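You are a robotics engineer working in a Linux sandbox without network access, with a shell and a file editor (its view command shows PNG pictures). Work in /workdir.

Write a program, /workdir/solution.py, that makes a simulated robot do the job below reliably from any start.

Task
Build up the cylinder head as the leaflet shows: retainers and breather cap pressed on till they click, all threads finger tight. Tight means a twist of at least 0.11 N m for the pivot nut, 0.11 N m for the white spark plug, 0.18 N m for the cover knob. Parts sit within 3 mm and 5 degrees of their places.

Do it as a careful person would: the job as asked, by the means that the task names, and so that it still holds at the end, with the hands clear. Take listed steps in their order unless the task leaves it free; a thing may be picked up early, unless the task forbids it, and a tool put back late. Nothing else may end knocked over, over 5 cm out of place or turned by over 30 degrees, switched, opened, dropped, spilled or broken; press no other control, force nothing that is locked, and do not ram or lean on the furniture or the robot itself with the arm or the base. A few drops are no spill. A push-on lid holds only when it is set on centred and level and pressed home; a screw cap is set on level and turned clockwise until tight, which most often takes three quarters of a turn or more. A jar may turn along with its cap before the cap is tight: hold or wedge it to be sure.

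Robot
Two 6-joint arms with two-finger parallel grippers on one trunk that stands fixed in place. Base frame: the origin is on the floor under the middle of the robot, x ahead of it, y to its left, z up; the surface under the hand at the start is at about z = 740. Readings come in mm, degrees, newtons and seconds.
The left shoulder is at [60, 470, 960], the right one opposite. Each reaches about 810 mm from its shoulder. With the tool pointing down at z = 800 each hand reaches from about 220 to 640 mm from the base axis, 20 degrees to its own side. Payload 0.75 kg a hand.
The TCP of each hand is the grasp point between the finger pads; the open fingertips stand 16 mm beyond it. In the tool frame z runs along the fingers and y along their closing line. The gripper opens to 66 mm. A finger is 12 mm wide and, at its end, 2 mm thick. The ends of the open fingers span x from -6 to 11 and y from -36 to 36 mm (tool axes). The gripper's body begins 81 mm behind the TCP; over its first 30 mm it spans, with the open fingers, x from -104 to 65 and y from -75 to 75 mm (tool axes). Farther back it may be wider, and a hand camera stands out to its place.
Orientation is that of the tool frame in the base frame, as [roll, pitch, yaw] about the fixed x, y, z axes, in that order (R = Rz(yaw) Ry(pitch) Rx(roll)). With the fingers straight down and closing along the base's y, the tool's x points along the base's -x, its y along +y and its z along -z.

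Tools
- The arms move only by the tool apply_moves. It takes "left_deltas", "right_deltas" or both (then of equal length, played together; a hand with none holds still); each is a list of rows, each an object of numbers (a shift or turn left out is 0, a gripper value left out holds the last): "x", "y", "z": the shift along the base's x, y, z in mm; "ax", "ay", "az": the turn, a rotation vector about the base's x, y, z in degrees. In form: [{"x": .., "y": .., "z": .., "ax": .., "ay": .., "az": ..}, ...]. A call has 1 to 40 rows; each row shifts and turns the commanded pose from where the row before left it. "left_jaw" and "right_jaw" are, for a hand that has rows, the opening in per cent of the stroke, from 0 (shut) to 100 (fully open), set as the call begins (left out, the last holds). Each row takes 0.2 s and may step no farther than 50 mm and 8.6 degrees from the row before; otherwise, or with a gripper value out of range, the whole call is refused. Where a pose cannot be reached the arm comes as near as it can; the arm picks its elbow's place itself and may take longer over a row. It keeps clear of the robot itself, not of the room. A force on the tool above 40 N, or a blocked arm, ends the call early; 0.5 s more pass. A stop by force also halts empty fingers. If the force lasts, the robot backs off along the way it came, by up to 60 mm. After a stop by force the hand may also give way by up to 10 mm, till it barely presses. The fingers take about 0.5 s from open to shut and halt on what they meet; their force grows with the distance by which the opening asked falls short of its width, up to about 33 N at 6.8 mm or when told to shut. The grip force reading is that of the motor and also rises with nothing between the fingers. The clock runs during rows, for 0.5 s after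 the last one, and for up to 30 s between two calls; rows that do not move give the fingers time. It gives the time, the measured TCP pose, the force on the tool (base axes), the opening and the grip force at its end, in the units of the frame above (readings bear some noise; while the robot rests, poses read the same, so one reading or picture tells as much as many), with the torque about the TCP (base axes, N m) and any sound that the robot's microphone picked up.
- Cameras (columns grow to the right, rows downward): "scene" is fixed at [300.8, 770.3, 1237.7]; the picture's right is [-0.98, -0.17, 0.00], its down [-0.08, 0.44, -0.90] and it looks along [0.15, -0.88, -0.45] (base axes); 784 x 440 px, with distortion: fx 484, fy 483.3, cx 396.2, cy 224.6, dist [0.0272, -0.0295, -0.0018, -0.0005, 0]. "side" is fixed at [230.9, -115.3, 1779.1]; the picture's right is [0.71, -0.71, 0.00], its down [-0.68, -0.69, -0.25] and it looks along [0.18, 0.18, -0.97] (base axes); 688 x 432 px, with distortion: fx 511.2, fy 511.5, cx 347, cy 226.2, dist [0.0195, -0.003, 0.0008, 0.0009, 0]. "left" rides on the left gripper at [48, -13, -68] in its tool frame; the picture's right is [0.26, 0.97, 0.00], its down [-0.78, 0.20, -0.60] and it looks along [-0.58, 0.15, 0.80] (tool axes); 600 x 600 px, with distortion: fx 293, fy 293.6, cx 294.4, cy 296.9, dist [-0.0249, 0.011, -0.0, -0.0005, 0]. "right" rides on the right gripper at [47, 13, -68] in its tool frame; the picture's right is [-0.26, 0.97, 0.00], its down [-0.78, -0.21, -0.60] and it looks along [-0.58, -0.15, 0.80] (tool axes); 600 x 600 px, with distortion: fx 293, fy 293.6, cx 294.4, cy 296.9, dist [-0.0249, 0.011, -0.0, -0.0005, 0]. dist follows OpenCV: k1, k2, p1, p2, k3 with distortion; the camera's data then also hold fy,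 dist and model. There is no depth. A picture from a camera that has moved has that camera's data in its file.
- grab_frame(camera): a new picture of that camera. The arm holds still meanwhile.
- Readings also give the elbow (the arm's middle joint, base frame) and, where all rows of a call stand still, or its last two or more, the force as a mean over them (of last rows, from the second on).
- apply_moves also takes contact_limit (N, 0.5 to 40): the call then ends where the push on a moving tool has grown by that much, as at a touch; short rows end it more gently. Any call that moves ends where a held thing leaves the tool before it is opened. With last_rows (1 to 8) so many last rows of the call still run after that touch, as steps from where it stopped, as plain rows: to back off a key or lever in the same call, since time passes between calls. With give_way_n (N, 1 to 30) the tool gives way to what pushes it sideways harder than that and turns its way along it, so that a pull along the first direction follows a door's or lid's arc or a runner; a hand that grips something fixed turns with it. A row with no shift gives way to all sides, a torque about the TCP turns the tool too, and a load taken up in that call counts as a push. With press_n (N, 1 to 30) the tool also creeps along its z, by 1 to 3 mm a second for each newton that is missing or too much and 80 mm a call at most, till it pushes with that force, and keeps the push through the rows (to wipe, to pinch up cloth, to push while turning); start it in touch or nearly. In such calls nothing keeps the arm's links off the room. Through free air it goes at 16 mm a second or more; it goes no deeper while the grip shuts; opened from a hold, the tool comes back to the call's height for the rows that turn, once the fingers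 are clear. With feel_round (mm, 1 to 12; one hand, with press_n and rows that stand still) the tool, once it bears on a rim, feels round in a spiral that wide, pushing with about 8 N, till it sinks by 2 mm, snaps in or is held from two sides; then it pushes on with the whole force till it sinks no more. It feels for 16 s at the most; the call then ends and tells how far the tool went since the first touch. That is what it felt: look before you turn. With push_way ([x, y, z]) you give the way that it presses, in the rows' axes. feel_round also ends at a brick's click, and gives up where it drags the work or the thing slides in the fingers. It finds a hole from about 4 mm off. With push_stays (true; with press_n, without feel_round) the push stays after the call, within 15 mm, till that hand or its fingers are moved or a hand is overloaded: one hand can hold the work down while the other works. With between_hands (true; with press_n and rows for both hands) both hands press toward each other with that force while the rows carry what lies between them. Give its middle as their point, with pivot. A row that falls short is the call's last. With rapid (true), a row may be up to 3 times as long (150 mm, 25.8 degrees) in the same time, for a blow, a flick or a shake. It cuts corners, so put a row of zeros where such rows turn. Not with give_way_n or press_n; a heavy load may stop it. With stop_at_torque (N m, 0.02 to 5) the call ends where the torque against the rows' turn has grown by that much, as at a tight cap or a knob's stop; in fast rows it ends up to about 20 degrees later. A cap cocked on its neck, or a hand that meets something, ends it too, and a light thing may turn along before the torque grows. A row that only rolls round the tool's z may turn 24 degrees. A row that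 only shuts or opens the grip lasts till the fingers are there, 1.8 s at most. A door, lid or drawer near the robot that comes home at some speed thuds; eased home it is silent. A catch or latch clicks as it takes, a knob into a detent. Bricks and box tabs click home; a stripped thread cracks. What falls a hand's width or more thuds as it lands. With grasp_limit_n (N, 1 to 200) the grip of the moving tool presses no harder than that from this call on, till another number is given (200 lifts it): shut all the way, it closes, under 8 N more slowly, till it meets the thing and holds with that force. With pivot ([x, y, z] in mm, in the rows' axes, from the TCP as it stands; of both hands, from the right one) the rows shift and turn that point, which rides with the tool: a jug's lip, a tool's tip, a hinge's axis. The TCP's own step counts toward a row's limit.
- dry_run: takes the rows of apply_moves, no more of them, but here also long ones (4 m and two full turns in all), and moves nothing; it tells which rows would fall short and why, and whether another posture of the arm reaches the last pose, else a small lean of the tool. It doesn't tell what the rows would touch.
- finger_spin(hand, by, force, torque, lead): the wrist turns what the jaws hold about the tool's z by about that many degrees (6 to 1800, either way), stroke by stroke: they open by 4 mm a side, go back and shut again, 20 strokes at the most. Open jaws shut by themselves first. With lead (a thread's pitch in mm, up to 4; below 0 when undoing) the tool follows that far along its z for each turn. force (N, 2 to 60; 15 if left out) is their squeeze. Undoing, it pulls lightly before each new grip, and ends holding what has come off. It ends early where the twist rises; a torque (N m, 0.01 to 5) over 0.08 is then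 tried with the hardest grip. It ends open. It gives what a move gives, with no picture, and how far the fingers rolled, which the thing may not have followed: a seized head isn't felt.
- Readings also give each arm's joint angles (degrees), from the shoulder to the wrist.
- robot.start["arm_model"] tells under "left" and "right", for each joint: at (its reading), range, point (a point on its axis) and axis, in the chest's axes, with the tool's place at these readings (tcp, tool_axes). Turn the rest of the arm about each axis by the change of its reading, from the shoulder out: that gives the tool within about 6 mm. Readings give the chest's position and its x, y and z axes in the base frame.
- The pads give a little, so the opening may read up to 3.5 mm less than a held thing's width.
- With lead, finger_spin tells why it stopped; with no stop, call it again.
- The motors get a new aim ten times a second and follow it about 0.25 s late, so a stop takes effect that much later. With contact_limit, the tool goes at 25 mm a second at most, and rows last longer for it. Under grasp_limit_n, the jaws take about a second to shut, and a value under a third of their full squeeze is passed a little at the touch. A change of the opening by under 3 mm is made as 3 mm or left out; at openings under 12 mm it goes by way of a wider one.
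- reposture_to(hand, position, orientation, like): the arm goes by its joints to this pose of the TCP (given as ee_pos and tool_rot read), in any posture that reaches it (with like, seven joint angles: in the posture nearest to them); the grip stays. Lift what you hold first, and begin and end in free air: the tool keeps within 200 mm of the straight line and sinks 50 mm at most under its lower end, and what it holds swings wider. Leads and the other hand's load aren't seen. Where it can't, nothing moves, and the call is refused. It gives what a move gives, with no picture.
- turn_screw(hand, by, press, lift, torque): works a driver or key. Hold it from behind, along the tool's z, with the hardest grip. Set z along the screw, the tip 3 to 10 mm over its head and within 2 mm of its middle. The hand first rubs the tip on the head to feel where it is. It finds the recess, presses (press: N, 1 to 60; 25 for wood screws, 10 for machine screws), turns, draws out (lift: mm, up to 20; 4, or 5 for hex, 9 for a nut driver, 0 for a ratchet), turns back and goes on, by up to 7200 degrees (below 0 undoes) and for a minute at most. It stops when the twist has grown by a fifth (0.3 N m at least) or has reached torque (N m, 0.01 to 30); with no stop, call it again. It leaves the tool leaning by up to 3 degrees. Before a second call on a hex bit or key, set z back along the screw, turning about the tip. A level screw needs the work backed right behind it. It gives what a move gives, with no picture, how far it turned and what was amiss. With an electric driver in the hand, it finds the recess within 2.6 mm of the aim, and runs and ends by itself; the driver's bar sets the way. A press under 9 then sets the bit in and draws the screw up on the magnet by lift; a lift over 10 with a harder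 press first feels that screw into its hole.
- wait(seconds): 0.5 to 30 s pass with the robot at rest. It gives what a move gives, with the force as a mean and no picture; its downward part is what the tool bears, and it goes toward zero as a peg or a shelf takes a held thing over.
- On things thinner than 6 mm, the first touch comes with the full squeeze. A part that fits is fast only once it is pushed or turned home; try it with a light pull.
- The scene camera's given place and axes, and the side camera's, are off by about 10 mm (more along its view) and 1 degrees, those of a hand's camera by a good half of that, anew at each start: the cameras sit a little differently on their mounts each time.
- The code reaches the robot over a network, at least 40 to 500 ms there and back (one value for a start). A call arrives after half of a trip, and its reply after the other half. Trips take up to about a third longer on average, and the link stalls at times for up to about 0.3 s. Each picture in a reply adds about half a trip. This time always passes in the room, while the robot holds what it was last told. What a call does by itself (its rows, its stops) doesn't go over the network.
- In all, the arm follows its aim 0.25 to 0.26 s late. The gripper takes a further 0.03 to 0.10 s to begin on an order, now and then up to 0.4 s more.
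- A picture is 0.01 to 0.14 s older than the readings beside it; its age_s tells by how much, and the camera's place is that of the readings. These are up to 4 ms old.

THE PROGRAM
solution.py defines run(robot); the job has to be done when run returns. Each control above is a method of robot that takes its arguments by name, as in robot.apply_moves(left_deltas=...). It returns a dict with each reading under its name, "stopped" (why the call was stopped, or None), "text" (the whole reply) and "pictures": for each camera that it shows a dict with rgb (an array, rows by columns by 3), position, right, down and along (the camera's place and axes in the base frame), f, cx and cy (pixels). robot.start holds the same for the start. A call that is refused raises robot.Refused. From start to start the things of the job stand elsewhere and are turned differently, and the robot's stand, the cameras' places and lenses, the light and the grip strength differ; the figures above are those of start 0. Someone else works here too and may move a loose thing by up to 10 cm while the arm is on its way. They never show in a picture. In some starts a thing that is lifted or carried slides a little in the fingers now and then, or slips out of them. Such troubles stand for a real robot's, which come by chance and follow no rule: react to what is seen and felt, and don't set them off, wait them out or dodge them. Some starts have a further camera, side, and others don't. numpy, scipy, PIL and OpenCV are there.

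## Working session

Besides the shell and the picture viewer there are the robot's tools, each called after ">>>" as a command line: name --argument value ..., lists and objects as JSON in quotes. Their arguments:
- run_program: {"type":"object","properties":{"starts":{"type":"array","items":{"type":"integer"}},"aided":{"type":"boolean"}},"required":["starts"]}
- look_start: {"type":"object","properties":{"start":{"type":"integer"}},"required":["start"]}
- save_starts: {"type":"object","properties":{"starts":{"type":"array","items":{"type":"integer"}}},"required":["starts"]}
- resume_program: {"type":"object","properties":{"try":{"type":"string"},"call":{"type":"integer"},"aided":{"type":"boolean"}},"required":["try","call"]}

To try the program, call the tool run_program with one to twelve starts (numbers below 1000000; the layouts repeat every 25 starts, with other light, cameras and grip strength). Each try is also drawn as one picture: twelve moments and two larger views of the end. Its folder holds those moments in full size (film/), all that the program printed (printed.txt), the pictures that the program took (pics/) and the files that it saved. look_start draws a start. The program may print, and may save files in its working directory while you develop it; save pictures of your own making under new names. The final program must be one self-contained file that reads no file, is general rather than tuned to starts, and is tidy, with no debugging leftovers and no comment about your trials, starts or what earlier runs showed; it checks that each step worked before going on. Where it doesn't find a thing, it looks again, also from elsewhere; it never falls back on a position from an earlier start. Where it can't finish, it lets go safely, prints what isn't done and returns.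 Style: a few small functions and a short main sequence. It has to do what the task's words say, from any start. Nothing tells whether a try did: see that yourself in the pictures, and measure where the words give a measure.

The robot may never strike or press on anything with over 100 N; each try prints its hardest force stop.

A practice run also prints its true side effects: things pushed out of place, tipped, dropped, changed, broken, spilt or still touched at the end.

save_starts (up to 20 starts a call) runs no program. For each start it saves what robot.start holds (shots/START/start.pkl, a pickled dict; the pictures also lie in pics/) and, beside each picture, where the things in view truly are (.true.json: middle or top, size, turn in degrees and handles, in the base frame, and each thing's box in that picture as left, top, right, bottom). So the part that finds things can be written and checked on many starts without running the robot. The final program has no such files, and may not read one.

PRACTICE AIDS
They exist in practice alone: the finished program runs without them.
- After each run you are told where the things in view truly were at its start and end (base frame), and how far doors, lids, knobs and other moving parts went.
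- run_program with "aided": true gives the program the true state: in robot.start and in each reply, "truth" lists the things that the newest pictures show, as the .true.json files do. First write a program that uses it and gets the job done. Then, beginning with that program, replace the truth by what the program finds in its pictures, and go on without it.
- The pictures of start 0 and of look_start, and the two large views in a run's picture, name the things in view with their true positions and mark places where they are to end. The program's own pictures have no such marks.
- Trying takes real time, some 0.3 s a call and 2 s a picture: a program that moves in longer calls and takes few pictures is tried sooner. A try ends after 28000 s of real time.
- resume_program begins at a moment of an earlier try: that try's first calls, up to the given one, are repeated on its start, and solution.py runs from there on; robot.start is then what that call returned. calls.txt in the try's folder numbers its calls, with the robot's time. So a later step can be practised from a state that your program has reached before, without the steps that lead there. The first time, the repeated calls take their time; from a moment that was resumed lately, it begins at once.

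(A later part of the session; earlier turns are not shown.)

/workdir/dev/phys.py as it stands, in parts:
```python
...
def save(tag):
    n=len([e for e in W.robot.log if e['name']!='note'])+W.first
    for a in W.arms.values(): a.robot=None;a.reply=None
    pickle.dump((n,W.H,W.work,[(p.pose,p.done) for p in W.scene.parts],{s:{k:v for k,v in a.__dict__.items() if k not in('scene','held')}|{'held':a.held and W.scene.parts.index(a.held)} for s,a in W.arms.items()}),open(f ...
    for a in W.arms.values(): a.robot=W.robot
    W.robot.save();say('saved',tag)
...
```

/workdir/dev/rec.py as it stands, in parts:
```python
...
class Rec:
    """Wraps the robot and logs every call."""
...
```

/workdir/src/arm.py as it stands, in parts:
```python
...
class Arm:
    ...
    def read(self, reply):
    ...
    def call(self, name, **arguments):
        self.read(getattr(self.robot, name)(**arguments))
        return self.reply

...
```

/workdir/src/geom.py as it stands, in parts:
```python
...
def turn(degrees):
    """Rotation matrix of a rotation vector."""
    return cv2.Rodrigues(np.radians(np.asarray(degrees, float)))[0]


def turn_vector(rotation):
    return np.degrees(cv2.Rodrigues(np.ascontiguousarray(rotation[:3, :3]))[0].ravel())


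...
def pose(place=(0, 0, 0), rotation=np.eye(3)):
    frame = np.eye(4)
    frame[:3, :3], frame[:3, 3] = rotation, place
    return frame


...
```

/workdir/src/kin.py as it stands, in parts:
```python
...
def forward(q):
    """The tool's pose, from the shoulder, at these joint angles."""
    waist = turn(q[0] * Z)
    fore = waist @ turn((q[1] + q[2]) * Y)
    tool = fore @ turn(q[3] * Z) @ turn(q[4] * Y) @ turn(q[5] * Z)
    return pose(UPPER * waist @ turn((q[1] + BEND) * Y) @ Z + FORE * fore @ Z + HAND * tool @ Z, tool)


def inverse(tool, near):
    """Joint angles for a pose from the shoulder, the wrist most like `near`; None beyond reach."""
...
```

```bash
cd /workdir; cat src/arm.py src/parts.py src/plan.py
```

```text
from kin import *

# ---------------------------------------------------------------- moving and looking

SLACK = np.array([0.25, 0.56, 0.28, 0.04, 0.02, 0.12])
STIFFNESS = np.array([43, 265, 227, 10, 37, 10])
JOG = np.array([0, 0, 0, 0, 0, 3])  # a brief roll makes the arm take up the smallest of steps
PAD = np.array([3.5, 0, 10])


class Setback(Exception):
    """A step went otherwise than planned."""


def sag(q):
    return np.array([0, -norm(forward(q)[:2, 3]) / 390, -0.4 * np.sin(np.radians(q[1] + q[2])), 0, 0, 0])


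def box_points(low, high, step):
    axes = [np.linspace(a, b, max(2, round((b - a) / step) + 1)) for a, b in zip(low, high)]
    return np.array(list(itertools.product(*axes)))


BODY = np.vstack([box_points((-30, -75, -111), (30, 75, -81), 25), box_points((-106, -25, -130), (-30, 25, -81), 25),
                  box_points((30, -35, -100), (68, 35, -62), 25), box_points((-35, -35, -230), (35, 35, -130), 35)])


def hand_points(gap):
    """Points all over the gripper, in the tool's frame."""
    rings = [finger[4:] for length in (0, 0.15, 0.3, 0.5, 0.75, 1, 1.4, 1.9) for finger in fingers(gap, length)]
    return np.vstack([BODY, *rings, *[(r + np.roll(r, 1, 0)) / 2 for r in rings]])


class Arm:
    def __init__(self, robot, side, work, scene):
        self.robot, self.side, self.scene, start = robot, side, scene, robot.start
        self.shoulder = np.round(np.add(start["chest position"], start["arm_model"][side]["point"][1]))
        self.q, self.held = np.array([0, 0, 90, 0, 90, 0]), None
        self.read(start)
        self.aim = self.q
        mount = inv(pose(self.shoulder) @ forward(self.q)) @ Picture(start["pictures"][side]).pose
        self.cal = Calibration(pose(-self.shoulder) @ work, mount)

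    def read(self, reply):
        roll, pitch, yaw = reply[self.side + "_tool_rot"]
        tool = pose(reply[self.side + "_ee_pos"] - self.shoulder, turn(yaw * Z) @ turn(pitch * Y) @ turn(roll * X))
        told = np.array(reply[self.side + "_joint angles"])[[0, 1, 3, 4, 5, 6]]
        told = told * ((-1, 1, 1, -1, 1, -1) if self.side == "left" else 1)
        q = inverse(tool, told)
        self.q = told if q is None or np.abs(q - told).max() > 0.5 else q
        self.gap, self.reply = reply[self.side + "_finger_gap"], reply

    @property
    def tool(self):
        return self.cal.tool(self.q)

    def joints(self, tool, near=None):
        """The readings at which the tool truly has this pose; None if it can't."""
        q = inverse(inv(self.cal.base()) @ tool, np.zeros(6) if near is None else near)
        if q is None:
            return None
        q = q - self.cal.offset()
        return q if ((LIMITS[:, 0] < q) & (q < LIMITS[:, 1])).all() else None

    def call(self, name, **arguments):
        self.read(getattr(self.robot, name)(**arguments))
        return self.reply

    def move(self, path, pace=1.0, rest=1, jaw=None, push=np.zeros(6), trust=0.7, **options):
        """Run through joint targets, leading each joint by its friction's slack, and at last by `push`.

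        What the joints then fall short, up to `trust` degrees, is put down to sag and not to a touch.
        """
        here, aims, step = self.q, [self.aim], np.zeros(6)
        for n, q in enumerate(path):
            q = q + push * (n == len(path) - 1)
            step, first = np.sign(q - here) * (np.abs(q - here) > 0.04), aims[-1]
            last = q + step * SLACK
            way = inv(forward(first)) @ forward(last)
            count = int(max(norm(way[:3, 3]) / 36, np.abs(last - first).sum() / 14, norm(turn_vector(way)) / 6.5) / pace) + 1
            aims += [first + (last - first) * (k + 1) / count for k in range(count)]
            here = q
        if path and np.abs(aims[-1] - aims[-2]).max() < 2 and not push.any():
            aims.insert(-1, aims[-1] + JOG)
        poses = [forward(q + sag(q)) for q in aims]
        steps = [np.r_[(b - a)[:3, 3], turn_vector(b @ inv(a))] for a, b in zip(poses, poses[1:])]
        rows = [dict(zip(("x", "y", "z", "ax", "ay", "az"), map(float, row))) for row in steps] + [{}] * rest
        if jaw is not None:
            options[self.side + "_jaw"] = float(np.clip(100 * jaw / STROKE, 0, 100))
        for k in range(0, len(rows), 40):
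            if self.call("apply_moves", **{self.side + "_deltas": rows[k:k + 40]}, **options)["stopped"]:
                self.aim = self.q - sag(self.q)
                return False
        self.aim = aims[-1] - np.abs(step) * np.clip(here - self.q, -trust, trust) * (not push.any())
        return True

    def lean_on(self, force, point):
        """How far each joint must be aimed beyond its place for a point of the tool to push with this force."""
        here = apply(self.tool, point)
        levers = [(apply(self.cal.tool(self.q + np.degrees(1e-3) * e), point) - here) for e in np.eye(6)]
        return np.degrees(np.array(levers) @ force / STIFFNESS)

    def steer(self, goal, point=PAD, leeway=1.0):
        """Joint targets that bring a point of the tool to its place, sparing the large, sticky joints."""
        def miss(q):
            tool = self.cal.tool(q)
            return np.r_[apply(tool, point) - apply(goal, point), turn_vector(tool @ inv(goal))] / (0.2, 0.2, leeway / 2, 0.6, 0.6, 0.6)

        exact, options = self.line(goal, goal, self.q)[-1], []
        rate = np.transpose([(miss(exact + 0.1 * e) - miss(exact)) * 10 for e in np.eye(6)])
        for large in itertools.product((False, True), repeat=3):
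            free = np.r_[large, True, True, True]
            q = np.where(free, exact, self.q)
            q[free] -= np.linalg.solve(rate[:, free].T @ rate[:, free] + np.eye(free.sum()) / 4, rate[:, free].T @ rate @ (q - exact))
            options.append((norm(rate @ (q - exact)) ** 2 + free @ (5, 2, 8, 0, 0, 0), q))
        return min(options, key=lambda option: option[0])[1]

    def line(self, start, goal, near):
        """Joint targets along the straight way between two poses."""
        shift, spin = (goal - start)[:3, 3], turn_vector(goal @ inv(start))
        count, path = int(max(norm(shift) / 20, norm(spin) / 6)) + 1, []
        for t in np.arange(1, count + 1) / count:
            near = self.joints(pose(start[:3, 3] + t * shift, turn(t * spin) @ start[:3, :3]), near)
            if near is None:
                raise Setback("a pose is out of reach")
            path.append(near)
        return path

    def glide(self, goal, **options):
        return self.move(self.line(self.tool, goal, self.q), **options)

    def settle(self, goal, point=PAD, within=(0.6, 1.0), tries=5):
        """Small corrections till a point of the tool is that near, sideways and in height, to where it should be."""
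        for _ in range(tries):
            miss = apply(goal, point) - apply(self.tool, point)
            if norm(miss[:2]) < within[0] and abs(miss[2]) < within[1]:
                return True
            self.move([self.steer(goal, point, within[1])])
        return False

    def rise(self, height, **options):
        """Straight up, making sure that the hand does get there."""
        goal = pose(height * Z) @ self.tool
        for _ in range(4):
            self.glide(goal, trust=9, **options)
            if (goal - self.tool)[2, 3] < 7:
                return
        raise Setback("the hand does not come free")

    def grip(self, gap, **options):
        self.move([], rest=5 if options else 3, jaw=gap, **options)

    def points(self, gap=None):
        points = hand_points(self.gap if gap is None else gap)
        return points if self.held is None else np.vstack([points, apply(self.hold, self.held.kind.shape.corners)])

    def raised(self, q, rise):
        """Joints with the wrist that much higher, and drawn in where the reach ends."""
        wrist = forward(q)[:3, 3] - HAND * forward(q)[:3, 2] + rise * Z
        out = norm(wrist[:2])
        wrist[:2] *= min(out - 0.25 * rise, np.sqrt(max(590 ** 2 - wrist[2] ** 2, 0))) / out
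        high = inverse(pose(wrist + HAND * forward(q)[:3, 2], forward(q)[:3, :3]), q)
        return np.r_[high[:3], q[3], np.clip(q[4] + (q - high)[1:3].sum() * (abs(q[3]) < 45), *LIMITS[4]), q[5]]

    def travel(self, goal, jaw=None):
        """Go to joint angles by the lowest way that keeps clear of the room."""
        points, solids = self.points(max(self.gap, jaw or 0)), self.scene.obstacles(self.held)

        def room(q):
            return depth_outside(solids, apply(self.cal.tool(q), points)).min()

        if room(self.q) < 6:
            self.rise(45)
        need = max(1, min(20, room(self.q) - 4, room(goal) - 4))
        rises = sorted(itertools.product((0, 40, 80, 130, 190, 260), repeat=2), key=sum)
        for up, down in rises:
            path = [self.raised(self.q, up)] * (up > 0) + [self.raised(goal, down)] * (down > 0) + [goal]
            legs = zip([self.q] + path, path)
            if all(room(a + t * (b - a)) > need for a, b in legs for t in np.linspace(0, 1, int(np.abs(b - a).max() / 2) + 2)):
                if self.move(path, jaw=jaw, rest=2, trust=2):
                    return
                raise Setback("the arm was stopped on its way: " + self.reply["stopped"])
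        raise Setback("no free way")

    def snap(self):
        picture = Picture(self.robot.grab_frame(camera=self.side)["pictures"][self.side])
        q = inverse(pose(-self.shoulder) @ picture.pose @ inv(self.cal.mount), self.q)
        if q is not None and np.abs(q - self.q).max() < 2:
            self.q = q
        self.cal.travel(self.q)
        return picture

    def look(self, fit_fingers=False):
        """A picture whose pose, in the work frame, is fitted to the fixtures in it."""
        picture, cal = self.snap(), self.cal
        if fit_fingers:
            picture.finger_share = cal.learn(picture, finger_outline(self.gap), lambda s: inv(cal.seat(s)))
        picture.fingers = moved([faces(f) for f in fingers(self.gap, 2.2, 0.5)], inv(cal.seat()))
        picture.blind = list(picture.fingers)
        if self.held is not None:
            picture.blind += moved(self.held.kind.shape.solids, inv(cal.seat()) @ self.hold)
        picture.share = cal.learn(picture, self.scene.fixtures, lambda s: inv(cal.tool(self.q, s) @ cal.seat(s)))
        picture.pose, picture.blind = self.tool @ cal.seat(), picture.fingers
        return picture
from arm import *

# ---------------------------------------------------------------- the parts
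# A part's frame has its origin in the middle of its underside.


class Kind:
    """`turns`: how often in a full turn it looks the same. `grips`: (middle, bearing, width) of each grip."""

    def __init__(self, name, pieces, grips, rims=(), turns=24, step=1.0):
        self.name, self.grips, self.turns = name, grips, turns
        self.shape = Shape([corners for corners, _ in pieces], rims, step=step)
        self.tints = np.array([tint for _, tint in pieces])
        self.middle = (self.shape.corners.min(0) + self.shape.corners.max(0)) / 2


def hexagon(across, bottom, top):
    return post(across / 3 ** 0.5, bottom, top, sides=6)


def lathe(*profile):
    return np.vstack([ring(radius, z) for radius, z in profile])


def band(outer, inner, top):
    """A flat loop as convex pieces."""
    pairs = zip(outer, inner, np.roll(outer, 1, 0), np.roll(inner, 1, 0))
    return [prism(np.array(corners), top) for corners in pairs]


SPRING = Kind("valve spring", [(post(9.8, 0, 22), BLUE)], [((0, 0, 16), 0, 19.5)], [ring(7.3, 22)])
RETAINER = Kind("spring retainer", [(post(10.2, 0, 7), BLACK)], [((0, 0, 6.3), 0, 20.4)], [ring(4.2, 7)])
ROD = Kind("push rod", [(lathe((1, 0), (2.6, 0.8), (3.5, 2.5), (3.5, 91.5), (2.6, 93.2), (1, 94)), STEEL)], [((0, 0, 85), 0, 7)])
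ROCKER = Kind("rocker arm", [(prism(np.vstack([ring(7.7, 0, (24, 0)), ring(8.7, 0), ring(5.5, 0, (-22, 0))]), 10), STEEL),
                             (post(5, 10, 12.5, (24, 0)), STEEL)],
              [((9, 0, 6.5), heading, 16.6) for heading in (0, 180)], [ring(4.5, 10)], turns=1)
NUT = Kind("pivot nut", [(hexagon(13, 1.5, 13), YELLOW), (post(8, 0, 1.5), YELLOW)], [((0, 0, 8.5), 0, 13)], [ring(4.5, 13)], turns=6)
PLUG = Kind("spark plug", [(post(6, 0, 16), STEEL), (post(9.5, 16, 24), STEEL), (hexagon(21, 24, 34), STEEL),
                           (post(6.2, 34, 70), WHITE), (post(2.5, 70, 77), STEEL)], [((0, 0, 46), 0, 12.4)], turns=6)
GASKET = Kind("gasket", [(piece, YELLOW) for piece in band(plate((98, 94), 18, 0), plate((80, 76), 9, 0), 4)],
              [((x, y, 6.3), heading, 9) for x in range(-28, 29, 14) for y in (-42.5, 42.5) for heading in (0, 180)], turns=2, step=2)
COVER = Kind("rocker cover", [(prism(plate((98, 94), 18, 0), 4), RED), (prism(plate((82, 78), 11, 4), 52), RED),
                              (prism(plate((67, 35), 8, 52, (7, 0)), 65), RED)],
             [((0, 0, 60), heading, 35) for heading in (0, 180)], [ring(3.5, 65), ring(4.7, 65, (28, 0))], turns=1, step=2)
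KNOB = Kind("cover knob", [(post(3, 0, 56), STEEL), (post(6.5, 56, 62), BLACK), (post(13.3, 62, 76), BLACK)], [((0, 0, 69), 0, 26)])
CAP = Kind("breather cap", [(post(4.4, 0, 9), BLACK), (post(9, 9, 24), YELLOW)], [((0, 0, 17), 0, 18)])


class Part:
    def __init__(self, kind, goal):
        self.kind, self.goal, self.pose, self.done = kind, pose(goal), None, False


class Scene:
    def __init__(self):
        self.fixtures, self.leaflet = fixtures(), faces(LEAFLET)
        goals = [(SPRING, (-4, 96)), (RETAINER, (-4, 118.5)), (ROD, (42, 38)), (ROCKER, (18, 128)), (NUT, (18, 138))]
        self.parts = [Part(kind, (x, y, z)) for kind, (x, z) in goals for y in SIDES]
        self.parts += [Part(PLUG, (-54.2, 0, 82)), Part(GASKET, (18, 0, 98)), Part(COVER, (18, 0, 102)),
                       Part(KNOB, (18, 0, 111)), Part(CAP, (46, 0, 158))]

    def obstacles(self, *but):
        solids = [*self.fixtures.solids, self.leaflet, faces(TABLE)]
        for part in self.parts:
            if part.pose is not None and part not in but:
                solids += moved(part.kind.shape.solids, part.pose)
        return solids
from parts import *

# ---------------------------------------------------------------- choosing grips

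OPENING = 12


def grip_frame(middle, heading, lean):
    """The tool's pose in a part's frame; with a positive lean the camera hangs lower."""
    return pose(middle, turn(heading * Z) @ turn(-lean * Y) @ DOWN) @ pose(-PAD)


def spun(frame, count):
    return [frame @ pose(rotation=turn(360 * k / count * Z)) for k in range(count)]


def lifted(frame, height):
    return pose(height * Z) @ frame


def strain(arm, tool):
    """How awkward a pose is for the arm."""
    q = arm.joints(tool)
    if q is None or arm.joints(lifted(tool, 40), q) is None or (abs(q[4]) < 14 and abs(q[3]) > 12):
        return np.inf
    return (max(0, 48 - q[2]) / 14) ** 2 + (q[3] / 70) ** 2 + (q[5] / 130) ** 4 + (angle(tool[:3, 2], -Z) / 22) ** 2


def cramp(tool, gap, solids):
    """How near the hand comes to things on its way down to this pose."""
    points = apply(tool, hand_points(gap))
    room = np.min([depth_outside(solids, points + height * Z) for height in (0, 8, 20, 40)], 0)
    body, finger = room[:len(BODY)].min(), room[len(BODY):].min()
    side = depth_outside(solids, points + 5 * Z).min()
    return np.inf if body < 4 or finger < 0.3 else 8 / body + 6 / max(side, 0.1)


def nearby(solids, point, reach=260):
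    return [solid for solid in solids if depth_outside([solid], point[None])[0] < reach]


def best_pose(arm, tools, gap, solids, extra=lambda tool: 0):
    """The cost and number of the best of these poses."""
    costs = [strain(arm, tool) + extra(tool) for tool in tools]
    best = np.inf, None
    for k in np.argsort(costs):
        if costs[k] >= best[0]:
            break
        best = min(best, (costs[k] + cramp(tools[k], gap, solids), k), key=lambda found: found[0])
    return best
```

```bash
cd /workdir; cat dev/phys.py; cat solution.py; cat dev/rec.py
```

```text
import sys,pickle,time; sys.path[:0]=['/workdir/src','/workdir/dev']
from plan import *
from rec import Rec
np.set_printoptions(suppress=True,linewidth=200,precision=1)
LOG=None
def say(*a):
    global LOG
    if LOG is None: LOG=open('log.txt','w')
    print(len([e for e in W.robot.log if e['name']!='note'])+W.first,*a,file=LOG,flush=True)
NAMES={'valve spring':SPRING,'spring retainer':RETAINER,'push rod':ROD,'rocker arm':ROCKER,'pivot nut':NUT,'white spark plug':PLUG,'cork gasket':GASKET,'rocker cover':COVER,'cover knob':KNOB,'breather cap':CAP}
class W: first=0
def truth():
    for e in W.robot.log[::-1]:
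        if e['name']=='grab_frame': return things(e['reply']['truth'])
    return things(W.robot.start['truth'])
def things(t): return t['things'] if isinstance(t,dict) else t
def true_pose(t):
    k=NAMES[t['name']];R=turn((t['yaw']+90)*Z);return pose(np.array(t['centre'])-W.H-R@k.middle,R)
def told(kind,at):
    c=[t for t in truth() if NAMES.get(t['name']) is kind]
    if not c: return None
    t=min(c,key=lambda t:norm(t['centre']-W.H-at));return f"{t['name']} {true_pose(t)[:3,3]} yaw {(t['yaw']+270)%360-180} tilt {t['tilt']}"
def show(p): return f"{p[:3,3]} z{np.degrees(p[:2,2])} yaw {bearing(p[:,0]):.0f}"
def setup(robot):
    W.robot=robot=Rec(robot);T=truth();W.H=np.r_[[t for t in T if 'head' in t['name']][0]['centre'][:2],750]
    W.scene=scene=Scene();work=find_board([Picture(p) for p in robot.start['pictures'].values()])
    W.arms={s:Arm(robot,s,work,scene) for s in('left','right')};W.work=work
    for t in T:
        if t['name'] in NAMES:
            free=[p for p in scene.parts if p.kind is NAMES[t['name']] and p.pose is None]
            if free: free[0].pose=true_pose(t);free[0].tilt=t['tilt']
    for a in W.arms.values():
        p=a.look(True);say('look',a.side,p.finger_share,p.share)
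def save(tag):
    n=len([e for e in W.robot.log if e['name']!='note'])+W.first
    for a in W.arms.values(): a.robot=None;a.reply=None
    pickle.dump((n,W.H,W.work,[(p.pose,p.done) for p in W.scene.parts],{s:{k:v for k,v in a.__dict__.items() if k not in('scene','held')}|{'held':a.held and W.scene.parts.index(a.held)} for s,a in W.arms.items()}),open(f'state_{tag}.pkl','wb'))
    for a in W.arms.values(): a.robot=W.robot
    W.robot.save();say('saved',tag)
def restore(robot,path):
    W.robot=Rec(robot);W.first,W.H,W.work,parts,arms=pickle.load(open(path,'rb'));W.scene=Scene();W.arms={};W.robot.note(first=W.first)
    for p,(a,b) in zip(W.scene.parts,parts): p.pose,p.done=a,b
    for s,d in arms.items():
        a=W.arms[s]=Arm.__new__(Arm);a.__dict__.update(d);a.aim=d['aim'] if 'aim' in d else d['q']+d['lead']+d['excess'];a.robot,a.scene=W.robot,W.scene;a.held=None if d['held'] is None else W.scene.parts[d['held']]
def look(arm,fingers=False,**k):
    p=arm.look(fingers);W.robot.note(pose=p.pose,seat=arm.cal.seat(),tool=arm.tool,gap=arm.gap,share=p.share,hold=arm.hold if arm.held else None,held=arm.held and arm.held.kind.name,side=arm.side,**k);return p
def refit(part,pictures,spread=(2,2,.5,1,1,5)):
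    mid=apply(part.pose,part.kind.middle)
    def at(x): x=x*spread;return pose(x[:3])@about(mid,x[3:])@part.pose
    x,_,share=fit([(p,part.kind.shape) for p in pictures],lambda x:[inv(p.pose)@at(x) for p in pictures],np.zeros(6),(7,4,2,2))
    return at(x),share
def inhand(arm,picture,spread=(1.5,.4,1,1.5,3,3)):
    def at(x): x=x*spread;return pose(x[:3])@about(PAD,x[3:])@arm.hold
    x,_,share=fit([(picture,arm.held.kind.shape)],lambda x:[inv(arm.cal.seat())@at(x)],np.zeros(6),(9,5,3,2))
    return at(x),share,x*spread
def choose(part,arms,leans=(0,12,24,34,-12,-24),goal=None):
    k=part.kind;out=[];goal=part.goal if goal is None else goal
    s1=nearby(W.scene.obstacles(part),part.pose[:3,3]);s2=nearby(W.scene.obstacles(part),goal[:3,3])
    for arm in arms:
        for (m,h,w),lean in itertools.product(k.grips,leans):
            G=grip_frame(np.add(m,Z*abs(lean)/20),h,lean);A=[f@G for f in spun(part.pose,k.turns)];B=[f@G for f in spun(goal,24 if k.turns>2 else k.turns)]
            a,i=best_pose(arm,A,w+OPENING,s1)
            if i is None or a==np.inf: continue
            b,j=best_pose(arm,B,w+4,s2)
            if b<np.inf: out.append((a+b,arm,G,w,A[i]@inv(G),B[j]@inv(G),lean))
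    return min(out,key=lambda o:o[0]) if out else None
def state(arm):
    r,s=arm.reply,arm.side
    return f"pad {apply(arm.tool,PAD)} F {r[s+'_force']} T {r[s+'_wrist_torque']} gap {arm.gap} {r['stopped'] or ''} "+' | '.join(l for l in r['text'].split('\n') if not l.startswith(('left','right','time_s','chest','truth','stops so')))[:400]
def servo(arm,goal,point=PAD,tol=(.6,1.2),n=5):
    o=[]
    for k in range(n):
        p=look(arm,tag='servo');m=apply(goal,point)-apply(arm.tool,point);o.append(str(m))
        if norm(m[:2])<tol[0] and abs(m[2])<tol[1]: break
        arm.move([arm.steer(goal,point,tol[1])]);o.append('>'+str(apply(goal,point)-apply(arm.tool,point)))
    say('  servo',f'{p.share:.2f}',*o);return p
def pick(arm,part,G,w,start):
    part.pose=start
    arm.travel(arm.joints(lifted(start@G,40)),jaw=66);p=look(arm,True,tag='pre');f,sh=refit(part,[p]);say(' pre',f'{p.share:.2f} {p.finger_share:.2f} fit {show(f)} {sh:.2f} |',told(part.kind,start[:3,3]))
    arm.glide(lifted(start@G,12),jaw=min(66,w+OPENING));p2=look(arm,tag='near');f,sh=refit(part,[p,p2]);say(' near',f'{p2.share:.2f} fit {show(f)} {sh:.2f}')
    arm.move([arm.steer(lifted(start@G,1))]);servo(arm,start@G,tol=(1,.8))
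    arm.grip(0);arm.hold=inv(arm.tool)@start;arm.hold[1,3]=inv(G)[1,3];arm.held=part
    arm.rise(42 if part.kind is ROD else 25);p=look(arm,tag='held');h,sh,x=inhand(arm,p);say(' held',f'gap {arm.gap} {p.share:.2f} inhand {x} {sh:.2f} pred {show(arm.tool@arm.hold)} |',told(part.kind,start[:3,3]+30*Z))
def hover(arm,goal,height,use=True):
    part=arm.held;W.last=999
    def aim(h): return pose(np.r_[goal[:2,3],h],goal[:3,:3])@inv(arm.hold)
    arm.travel(arm.joints(aim(height+20)))
    p=look(arm,tag='hover');hh,sh,x=inhand(arm,p);say(' hover',f'{p.share:.2f} inhand {x} {sh:.2f} pred {show(arm.tool@arm.hold)} fit {show(arm.tool@hh)} |',told(part.kind,goal[:3,3]))
    if use: arm.hold=hh
    arm.glide(aim(height+6));p=servo(arm,aim(height),arm.hold[:3,3],(.6,2));say(' over',f'pred {show(arm.tool@arm.hold)} |',told(part.kind,goal[:3,3]))
    return aim
def down(arm,aim,h,force=0,**k):
    now=arm.tool@arm.hold;tip=arm.hold[:3,3];goal=pose((aim(h)@arm.hold)[:3,3]-now[:3,3])@arm.tool
    path=[arm.steer(goal,tip,2)] if now[2,3]-h<12 else arm.line(arm.tool,goal,arm.q)
    if now[2,3]>getattr(W,'last',999)+6: raise Setback('blocked')
    W.last=h
    arm.move(path,pace=.3,push=arm.lean_on(-force*Z,tip),trust=0,**k);s=state(arm);look(arm,tag='down');say(' down to',h,force,show(arm.tool@arm.hold),s,'|',told(arm.held.kind,aim(h)[:3,3]))
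def release(arm,more=6,up=45):
    part=arm.held;part.pose=arm.tool@arm.hold
    if (np.abs(arm.aim-arm.q)-SLACK).max()>.3: arm.move([arm.q],trust=0)
    arm.grip(arm.gap+more);arm.held=None;say(' open',state(arm));arm.rise(up);look(arm,tag='after');say(' after',apply(arm.tool,PAD),told(part.kind,part.pose[:3,3]))
TIP=np.array([3.5,0,15])
def poke(arm,part,at,gap,forces):
    TIP=np.array([3.5-4.9*np.clip(arm.tool[2,0]*15,-1,1),0,15])
    tool=pose(at-apply(arm.tool,TIP))@arm.tool;arm.grip(gap);servo(arm,lifted(tool,4),TIP,(.7,2));arm.move([arm.steer(tool,TIP)],push=arm.lean_on(-2*Z,TIP));q=arm.q
    for f in forces:
        arm.move([q],pace=.3,push=arm.lean_on(-f*Z,TIP));say(' poke',f,state(arm))
        if arm.reply.get('heard'): break
    arm.move([arm.q]);say(' relax',state(arm));arm.rise(40);look(arm,tag='after');say(' after',apply(arm.tool,PAD),told(part.kind,at))
def park(arm):
    s=1 if arm.side=='left' else -1;arm.travel(np.array([-s*10.,-25,125,0,70,0]))
def spin(arm,**k):
    r=arm.call('finger_spin',hand=arm.side,**k);arm.aim=arm.q-sag(arm.q);say(' spin',k,state(arm));look(arm,tag='spun');say('   ',told(arm.held.kind,apply(arm.tool,PAD)))
import sys; sys.path.insert(0,'/workdir/dev')
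from phys import *
def run(robot):
    try:
        restore(robot,'/workdir/runs/013_start3/state_4.pkl');L,R=W.arms['left'],W.arms['right'];P=W.scene.parts
        if P[6].pose[0,3]>100: P[6].pose,P[7].pose=P[7].pose,P[6].pose
        for n,top in((5,99),(6,148),(8,148)):
            part=P[n];c=choose(part,[L]);say(part.kind.name,c and (c[0],c[6],show(c[4]),show(c[5])))
            _,arm,G,w,start,goal,lean=c
            if part.kind is NUT: G=G@pose((3.5,0,0))
            pick(arm,part,G,w,start);aim=hover(arm,goal,top+3)
            if part.kind is ROD:
                down(arm,aim,91);down(arm,aim,38,2)
                release(arm)
            if part.kind is ROCKER:
                for h in(142,134,128): down(arm,aim,h)
                release(arm)
            if part.kind is NUT:
                save('nut')
                for h in(146,142): down(arm,aim,h)
                for k in range(3): spin(arm,by=360,force=15,torque=.15,lead=1.25)
                release(arm)
            save(str(n))
    finally: W.robot.save()
import pickle,time
class Rec:
    """Wraps the robot and logs every call."""
    def __init__(s,robot): s._r=robot;s.start=robot.start;s.Refused=robot.Refused;s.log=[];s.truth=robot.start.get('truth')
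    def __getattr__(s,name):
        f=getattr(s._r,name)
        def call(**k):
            t=time.time();r=f(**k)
            s.log.append(dict(name=name,args=k,real=time.time()-t,reply={a:b for a,b in r.items() if a!='pictures'}));return r
        return call
    def note(s,**k): s.log.append(dict(name='note',**k))
    def save(s): pickle.dump(s.log,open('log.pkl','wb'))
```

```bash
cd /workdir; cat tools/dq.py; cat runs/014_start3/log.txt | cut -c1-420; python tools/dq.py runs/014_start3 left 206 216 236
```

```text
import sys; sys.path[:0]=['/workdir/tools','/workdir/dev']
from replay import *
from arm import *
run,side,first,a,b=sys.argv[1],sys.argv[2],*map(int,sys.argv[3:6])
L=[e for e in pickle.load(open(run+'/log.pkl','rb')) if e['name']!='note'];q=None
def Q(r):
    roll,pitch,yaw=r[side+'_tool_rot'];told=np.array(r[side+'_joint angles'])[[0,1,3,4,5,6]]*((-1,1,1,-1,1,-1) if side=='left' else 1)
    return inverse(pose(r[side+'_ee_pos']-shoulder(side),turn(yaw*Z)@turn(pitch*Y)@turn(roll*X)),told)
for n,e in enumerate(L):
    if e['name']=='apply_moves' and side+'_deltas' in e['args']:
        q1=Q(e['reply'])
        if q is not None and a<=n+1+first<=b:
            T=forward(q)
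            for r in e['args'][side+'_deltas']: T=pose(T[:3,3]+[r.get(k,0) for k in 'xyz'],turn([r.get(k,0) for k in('ax','ay','az')])@T[:3,:3])
            print(n+1+first,'cmd',inverse(T,q)-q,'got',q1-q)
        q=q1
206 push rod (np.float64(0.8964390800358648), 0, '[ 80. 200.   0.] z[0. 0.] yaw -15', '[ 42. -20.  38.] z[0. 0.] yaw 0')
208  pre 0.95 1.00 fit [ 81.5 201.   -0. ] z[-0.7 -0.2] yaw -14 0.85 | push rod [ 80. 200.   0.] yaw 0.0 tilt 0
210  near 0.97 fit [ 81.4 200.9   0.1] z[-0.6 -0.2] yaw -15 0.78
212   servo 0.96 [ 0.2 -0.3 -0.4]
215  held gap 5.4 0.99 inhand [-0.2 -0.   0.1  0.1 -2.1 -0.1] 0.69 pred [ 77.4 201.7  38.7] z[ 0.6 -0.4] yaw -15 | push rod [ 79. 200.  39.] yaw 5.0 tilt 2
217  hover 0.91 inhand [ 0.2 -0.1 -0.3  0.  -2.4  0.4] 0.86 pred [ 40.5 -22.3 124.8] z[-0.2  0.2] yaw -0 fit [ 43.9 -22.5 125.3] z[-2.6  0.2] yaw -1 | push rod [42. 21. 38.] yaw 65.0 tilt 0
228   servo 0.88 [-1.7 -0.5 -6.1] >[ 1.5 -0.2  1.2] [ 1.2 -0.1  1.4] >[-4.3  2.8 -8.9] [-4.5  3.  -9.2] >[ -6.2   5.1 -10.4] [ -6.2   5.3 -10.3] >[-6.1  6.5 -7.8] [-6.8  7.  -8.1] >[-3.6  3.6 -9.4]
228  over pred [ 45.6 -23.6 111.4] z[-0.8  0.6] yaw -0 | push rod [42. 21. 38.] yaw 65.0 tilt 0
230  down to 91 0 [ 45.5 -24.   96.7] z[-1.6  1.4] yaw -1 pad [ 42.6 -21.6 181.3] F [12.1, -11.9, 4.0] T [-0.02, 0.15, -0.11] gap 5.4   | push rod [ 44. -22.  96.] yaw 19.0 tilt 2
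232  down to 38 2 [ 61.4 -26.   63.6] z[-4.8  4.1] yaw -0 pad [ 53.3 -19.3 148. ] F [7.3, -5.7, 19.2] T [0.02, 0.01, 0.08] gap 5.8   | push rod [ 52. -20.  96.] yaw 21.0 tilt 10
234  open pad [ 54.3 -23.2 146.8] F [3.2, -2.9, 1.3] T [0.1, 0.08, 0.01] gap 11.6  
236  after [ 55.8 -23.9 187.1] push rod [42. 21. 38.] yaw 65.0 tilt 0
236 saved 5
236 rocker arm (np.float64(3.099323982352672), 12, '[-35.6 154.    0.7] z[ 0. -0.] yaw -73', '[ 18.  20. 128.] z[0. 0.] yaw 0')
238  pre 0.85 0.99 fit [-35.4 154.3  -0.5] z[-0.6 -0.9] yaw -73 0.77 | rocker arm [-35.6 154.    0.8] yaw -73.0 tilt 0
240  near 0.84 fit [-35.2 154.3  -0.6] z[ 0.5 -0.3] yaw -72 0.73
246   servo 0.82 [-1.2  0.6 -1.4] >[ 0.8 -0.8  0.9] [ 0.7 -1.2  0.9] >[ 0.5 -0.3 -0.3] [ 0.1 -0.8 -0.2]
249  held gap 15.9 0.83 inhand [-0.1 -0.2  1.2 -0.9 -1.6  0.5] 0.72 pred [-37.  155.7  23.4] z[ 0.4 -0.4] yaw -73 | rocker arm [-36.6 155.   23.8] yaw -73.0 tilt 0
251  hover 0.85 inhand [ 0.8 -0.3 -0.2 -0.8  0.6  0.1] 0.73 pred [ 21.7  19.5 173.1] z[0.1 0.4] yaw 0 fit [ 20.8  19.3 173.2] z[ 0.7 -0.4] yaw 1 | rocker arm [ 20.9  20.  172.8] yaw 1.0 tilt 0
255   servo 0.85 [-0.3 -0.8 -3.6] >[ 0.2 -0.2 -1.8] [ 0.4 -0.  -1.7]
255  over pred [ 17.6  20.  152.7] z[ 0.3 -0.2] yaw -0 | rocker arm [ 17.9  20.  152.8] yaw 0.0 tilt 1
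257  down to 142 0 [ 17.7  19.8 143. ] z[ 0.8 -0.8] yaw 0 pad [ 27.2  20.4 150.9] F [-4.1, 2.6, 0.6] T [0.0, 0.1, -0.07] gap 15.9   | rocker arm [ 17.9  20.  142.8] yaw 0.0 tilt 0
259  down to 134 0 [ 17.7  19.4 135.4] z[ 1.1 -1.1] yaw 0 pad [ 27.1  20.  142.7] F [-3.6, 3.4, 2.0] T [-0.13, 0.01, -0.12] gap 15.9   | rocker arm [ 17.9  20.  135.8] yaw 0.0 tilt 0
261  down to 128 0 [ 17.7  19.3 129.4] z[ 1.3 -1.5] yaw 1 pad [ 27.1  19.9 137.1] F [-3.1, 0.7, 2.1] T [-0.07, 0.03, -0.1] gap 15.9   | rocker arm [ 17.9  20.  129.8] yaw 1.0 tilt 1
263  open pad [ 27.2  19.9 136.8] F [2.0, -1.3, -1.1] T [-0.01, -0.03, 0.08] gap 22.0  
265  after [ 26.   21.5 179.1] rocker arm [ 17.9  20.  128.8] yaw 1.0 tilt 0
265 saved 6
265 pivot nut (np.float64(2.1860127654183237), 0, '[-30.  258.    0.5] z[0. 0.] yaw -9', '[ 18.  20. 138.] z[0. 0.] yaw -45')
267  pre 1.00 1.00 fit [-30.6 258.6   0.5] z[-0.5 -0.1] yaw -8 0.72 | pivot nut [-30.  258.    0.5] yaw 111.0 tilt 0
269  near 1.00 fit [-30.  258.3   0.1] z[-1.5  0.7] yaw 1 0.73
277   servo 0.97 [-0.9  0.3 -1.5] >[ 1.6 -1.2  1.8] [ 1.6 -0.7  1.4] >[ 0.8 -0.7 -0.6] [ 0.6 -0.6 -0.9] >[0.1 0.2 0.5] [0.1 0.3 0.6]
280  held gap 15.1 1.00 inhand [ 0.  -0.5 -0.3  0.1 -4.3 -0.8] 0.69 pred [-27.2 257.4  27.5] z[-0.7  0.1] yaw -9 | pivot nut [-27.  257.   27.5] yaw 111.0 tilt 1
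282  hover 0.85 inhand [ 0.  -0.7  0.1  0.6 -3.2 -0.8] 0.66 pred [ 18.3  20.  174.4] z[-0.3  0.2] yaw -44 fit [ 18.   19.2 174.5] z[-2.2  2.9] yaw -44 | pivot nut [ 18.   20.  174.5] yaw 75.0 tilt 0
293   servo 0.79 [-0.4 -1.6 -3.6] >[-0.3  1.   1.4] [-0.5  0.9  1.2] >[-0.3 -1.   1.2] [-0.5 -1.   1.1] >[ 0.5 -0.4  0. ] [ 0.3 -0.6 -0.3] >[-0.2  1.2 -0.1] [-0.5  1.2 -0.3] >[-0.3 -0.6 -0.6]
293  over pred [ 18.3  20.6 151.6] z[ 0.6 -0.5] yaw -45 | pivot nut [ 18.   19.  150.5] yaw 74.0 tilt 4
293 saved nut
295  down to 146 0 [ 18.1  19.6 148.1] z[ 1.  -0.5] yaw -45 pad [ 16.   22.2 155.9] F [-3.5, 3.9, -0.1] T [0.07, -0.05, -0.1] gap 15.1   | pivot nut [ 18.   20.  147.5] yaw 73.0 tilt 1
297  down to 142 0 [ 17.9  20.  146.5] z[ 1.3 -0.8] yaw -45 pad [ 15.7  22.5 154.3] F [-9.1, 9.5, 2.7] T [-0.15, -0.07, -0.1] gap 15.1   | pivot nut [ 18.   20.  146.5] yaw 72.0 tilt 0
298  spin {'by': 360, 'force': 15, 'torque': 0.15, 'lead': 1.25} pad [ 22.   24.2 199. ] F [-5.3, 7.1, -3.7] T [-0.13, -0.06, -0.06] gap 66.0 the force on the tool changed by as much as was asked; the commanded pose is now the measured one stopped: the force on the tool changed by as much as was asked; the commanded pose is now the measured one | fingers rolled: 8.0 | strokes: 1
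299     pivot nut [ 18.   20.  146.5] yaw 64.0 tilt 0
300  spin {'by': 360, 'force': 15, 'torque': 0.15, 'lead': 1.25} pad [ 21.6  22.6 200.5] F [5.0, -4.4, 0.6] T [0.1, 0.01, 0.0] gap 0.0 the jaws are shut, and hold nothing fingers rolled: 0.0 | strokes: 0 | stopped: the jaws are shut, and hold nothing
301     pivot nut [ 18.   20.  146.5] yaw 64.0 tilt 0
302  spin {'by': 360, 'force': 15, 'torque': 0.15, 'lead': 1.25} pad [ 21.4  22.6 200.3] F [4.4, -3.3, 1.1] T [0.08, 0.01, -0.04] gap 0.0 the jaws are shut, and hold nothing fingers rolled: 0.0 | strokes: 0 | stopped: the jaws are shut, and hold nothing
303     pivot nut [ 18.   20.  146.5] yaw 64.0 tilt 0
305  open pad [ 23.5  22.2 205.4] F [5.7, -6.2, 2.2] T [0.12, -0.01, 0.0] gap 6.0  
307  after [ 24.9  21.7 264.8] pivot nut [ 18.   20.  146.5] yaw 64.0 tilt 0
307 saved 8
216 cmd [-22.75  18.24 -47.33  -2.02  28.57 -37.9 ] got [-23.35  19.3  -51.02  -0.26  30.62 -37.68]
218 cmd [ 0.91  2.36 -1.02 -1.41  0.65 -0.13] got [ 0.89  1.91 -0.23 -1.28  0.02 -0.38]
220 cmd [-0.28  0.95 -0.32 -0.26  0.23  0.43] got [ 0.01  1.58 -1.52 -0.5   1.11  0.74]
222 cmd [ 0.02 -1.13 -1.38  0.3   0.29 -0.78] got [-0.02  0.5  -3.03  0.41  1.15 -0.95]
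224 cmd [-0.02  2.34 -3.15 -0.28  1.41  0.54] got [-0.02  0.87 -1.91 -0.09  0.68 -0.18]
226 cmd [ 0.02 -4.35  6.56 -0.07 -4.23  0.63] got [ 0.02 -2.72  5.66 -0.17 -3.97  0.69]
228 cmd [-0.01  2.39 -2.48  0.17  2.01 -0.36] got [ 0.01  0.31 -0.83  0.01  1.37 -0.  ]
229 cmd [ 0.05 -4.13  9.36 -0.01 -6.57  0.49] got [-0.   -3.16  8.74  0.04 -6.68  0.92]
231 cmd [  0.     0.92  11.11   0.16 -11.6    1.13] got [  0.87  -2.72  11.4    0.21 -12.85   0.59]
233 cmd [ 0.82 -2.35 -2.29  0.01 -0.78  0.05] got [-0.1   0.26 -0.23 -0.05 -0.43  0.73]
234 cmd [-0.  0.  0. -0.  0.  0.] got [-0.   -0.04  0.01 -0.22 -0.18 -0.07]
235 cmd [-0.09 -0.08 -7.52 -0.24  7.28  0.15] got [ 0.03  0.23 -8.03 -0.06  7.88  0.02]
```

View /workdir/start0/pics/000_scene.png

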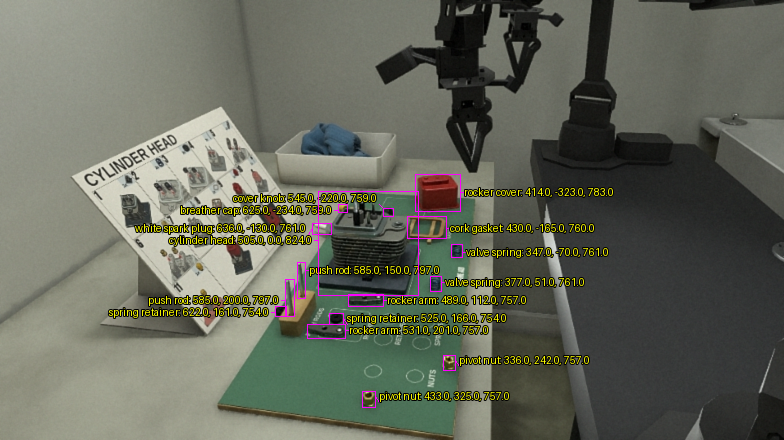

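```bash
cd /workdir; ls runs; for r in runs/*; do echo $r $(grep -c . $r/calls.txt) $(grep -c reposture $r/calls.txt); done; head -c 1500 runs/012*/calls.txt; cat tools/replay.py
```

```text
003_start0
004_start11
005_start1
005_start13
005_start21
005_start3
005_start30
005_start7
006_start11
007_start11
008_start11
008_start3
008_start30
009_start3
010_start3
011_start11
011_start3
012_start3
013_start3
014_start3
runs/003_start0 24 0
runs/004_start11 97 0
runs/005_start1 50 0
runs/005_start13 56 0
runs/005_start21 54 0
runs/005_start3 54 0
runs/005_start30 50 0
runs/005_start7 52 0
runs/006_start11 74 0
runs/007_start11 168 0
runs/008_start11 211 0
runs/008_start3 211 0
runs/008_start30 211 0
runs/009_start3 210 0
runs/010_start3 203 0
runs/011_start11 128 1
runs/011_start3 128 1
runs/012_start3 114 1
runs/013_start3 232 0
runs/014_start3 307 0
1 2.2 s apply_moves
2 3.4 s reposture_to
3 4.6 s apply_moves
4 5.8 s apply_moves
5 7.0 s apply_moves
6 8.2 s apply_moves
7 9.4 s apply_moves
8 10.6 s apply_moves
9 11.8 s apply_moves
10 12.9 s apply_moves
11 14.1 s apply_moves
12 15.3 s apply_moves
13 16.5 s apply_moves
14 17.6 s apply_moves
15 18.8 s apply_moves
16 20.1 s apply_moves
17 21.3 s apply_moves
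18 22.4 s apply_moves
19 23.6 s apply_moves
20 24.8 s apply_moves
21 26.0 s apply_moves
22 27.2 s apply_moves
23 28.3 s apply_moves
24 29.5 s apply_moves
25 30.7 s apply_moves
26 31.9 s apply_moves
27 33.0 s apply_moves
28 34.2 s apply_moves
29 35.4 s apply_moves
30 36.6 s apply_moves
31 37.8 s apply_moves
32 38.9 s apply_moves
33 40.1 s apply_moves
34 41.3 s apply_moves
35 42.5 s apply_moves
36 43.6 s apply_moves
37 44.8 s apply_moves
38 46.0 s apply_moves
39 47.2 s apply_moves
40 48.4 s apply_moves
41 49.5 s apply_moves
42 50.7 s apply_moves
43 51.9 s apply_moves
44 53.1 s apply_moves
45 54.2 s apply_moves
46 55.4 s apply_moves
47 56.6 s apply_moves
48 57.8 s apply_moves
49 59.0 s apply_moves
50 60.1 s apply_moves
51 61.1 s apply_moves
52 62.1 s apply_moves
53 63.1 s apply_moves
54 64.0 s apply_moves
55 65.0 s apply_moves
56 66.0 s apply_moves
57 67.0 s apply_moves
58 68.0 s apply_moves
59 68.9 s apply_moves
60 69.9 s apply_moves
61 70.9 s apply_moves
62 72.0 s apply_moves
63 73.0 s apply_moves
64 73.9 s apply_moves
65 75.1 s apply_moves
66 76.1 s apply_moves
67 77.1 s apply_moves
68 78.0 s apply_moves
69 79.0 s apply_movimport sys,glob,pickle,json,time; sys.path.insert(0,'/workdir/src')
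from kin import *
np.set_printoptions(suppress=True,linewidth=200,precision=2)
MOUNT=pickle.load(open('/workdir/v/mount.pkl','rb'))
def load(f):
    c=json.load(open(f[:-4]+'.json'));c['rgb']=cv2.imread(f)[:,:,::-1].copy();return Picture(c)
def draw(pic,shape,frame,im=None,sc=1,col=(255,0,255)):
    if im is None: im=cv2.resize(pic.rgb[:,:,::-1],None,fx=sc,fy=sc,interpolation=cv2.INTER_CUBIC)
    for u,v in pic.outline(shape,frame)[1]: cv2.circle(im,(int(((u+.5)*sc-.5)*16),int(((v+.5)*sc-.5)*16)),12,col,-1,cv2.LINE_AA,4)
    return im
def shoulder(h): return np.array([60,470 if h=='left' else -470,960.])
FIX=fixtures()
if __name__=='__main__':
  out={}
  for d in sorted(glob.glob('runs/005_*')):
    L=pickle.load(open(d+'/log.pkl','rb'));H=pickle.load(open(d+'/info.pkl','rb'))[0];G=[e for e in L if e['name']=='grab_frame']
    fs=[f for f in sorted(glob.glob(d+'/pics/*.png')) if '000_' not in f]
    for h in('left','right'):
        cal=Calibration(pose(H+[15,-20,750]-shoulder(h)),MOUNT[h]);o=[];D=[];t=time.time()
        for f,e in zip(fs,G):
            if h not in f[-10:]: continue
            pic=load(f);q=inverse(pose(-shoulder(h))@pic.pose@inv(MOUNT[h]),np.array([0,0,0,0,90,0]));gap=e['last'][h+'_finger_gap']
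            cal.travel(q);pic.blind=moved([faces(c) for c in fingers(gap,2.2,.5)],inv(cal.seat()))
            s=cal.learn(pic,FIX,lambda s:inv(cal.tool(q,s)@cal.seat(s)));o.append(f'{s:.2f}/{cal.debug[0]:.0f}/{cal.debug[1]:.0f}');D.append((f,gap,q,s))
        print(d[9:],h[0],' '.join(o));print('      ',cal.state[:16].round(1),np.sqrt(np.diag(cal.spread))[4:10],round(time.time()-t));out[d,h]=cal.state,cal.spread,D
  pickle.dump(out,open('v/handeye.pkl','wb'))
```

```bash
cd /workdir
cat > solution.py <<'E'
import sys; sys.path.insert(0,'/workdir/dev')
from phys import *
def rpy(R):
    from scipy.spatial.transform import Rotation
    return [float(v) for v in Rotation.from_matrix(R).as_euler('xyz',degrees=True)]
def run(robot):
    robot=Rec(robot);scene=None;A={s:Arm(robot,s,np.eye(4),None) for s in('left','right')};rng=np.random.default_rng(1);out=[]
    def posture(r,z,lean,tilt):
        T=pose((r,0,z),turn(lean*Y)@turn(tilt*X)@DOWN);T[:3,3]+=HAND*T[:3,2];return inverse(T,np.array([0,0,0,0,90,0]))
    C={}
    for s,a in A.items():
        q=posture(420,200,0,0);T=forward(q);out.append(('start',s,a.q.copy()))
        a.call('reposture_to',hand=s,position=[float(v) for v in T[:3,3]+a.shoulder],orientation=rpy(T[:3,:3]));C[s]=q;out.append(('rep',s,q,a.q.copy(),a.reply['text'][-300:]))
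    def go(aims,tag,rest=1):
        k={}
        for s in A:
            P=[forward(q) for q in [C[s]]+aims[s]];C[s]=aims[s][-1]
            k[s+'_deltas']=[dict(zip(("x","y","z","ax","ay","az"),map(float,np.r_[(b-a)[:3,3],turn_vector(b@inv(a))]))) for a,b in zip(P,P[1:])]+[{}]*rest
        r=robot.apply_moves(**k)
        for s,a in A.items(): a.read(r);out.append((tag,s,C[s].copy(),a.q.copy(),r['time_s'],r['stopped'],r[s+'_force'],r[s+'_wrist_torque']))
    def wait(t):
        r=robot.wait(seconds=t)
        for s,a in A.items(): a.read(r);out.append(('wait',s,C[s].copy(),a.q.copy(),r['time_s'],r['stopped'],r[s+'_force'],r[s+'_wrist_torque']))
    try:
        for r,z,lean,tilt in((420,170,0,0),(560,170,0,0),(300,200,0,10),(575,150,-20,-15),(500,180,10,20)):
            q=posture(r,z,lean,tilt);go({s:[C[s]+(q-C[s])*(k+1)/10 for k in range(10)] for s in A},'big');wait(1)
            for n in range(18):
                mode=('plain','jog','shake')[n%3];aims={}
                for s in A:
                    d=rng.normal(size=6)*.5*(rng.random(6)<.6);d+=np.sign(d)*SLACK*rng.integers(0,3,6);t=C[s]+d-(C[s]-q)*.3*(d!=0)
                    aims[s]={'plain':[t],'jog':[t+JOG,t],'shake':[t+2.5*JOG,t+JOG,t]}[mode]
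                go(aims,mode)
                if n%4==0: wait(1)
    finally: pickle.dump(out,open('out.pkl','wb'));robot.save()
E
```

```text
(no output)
```

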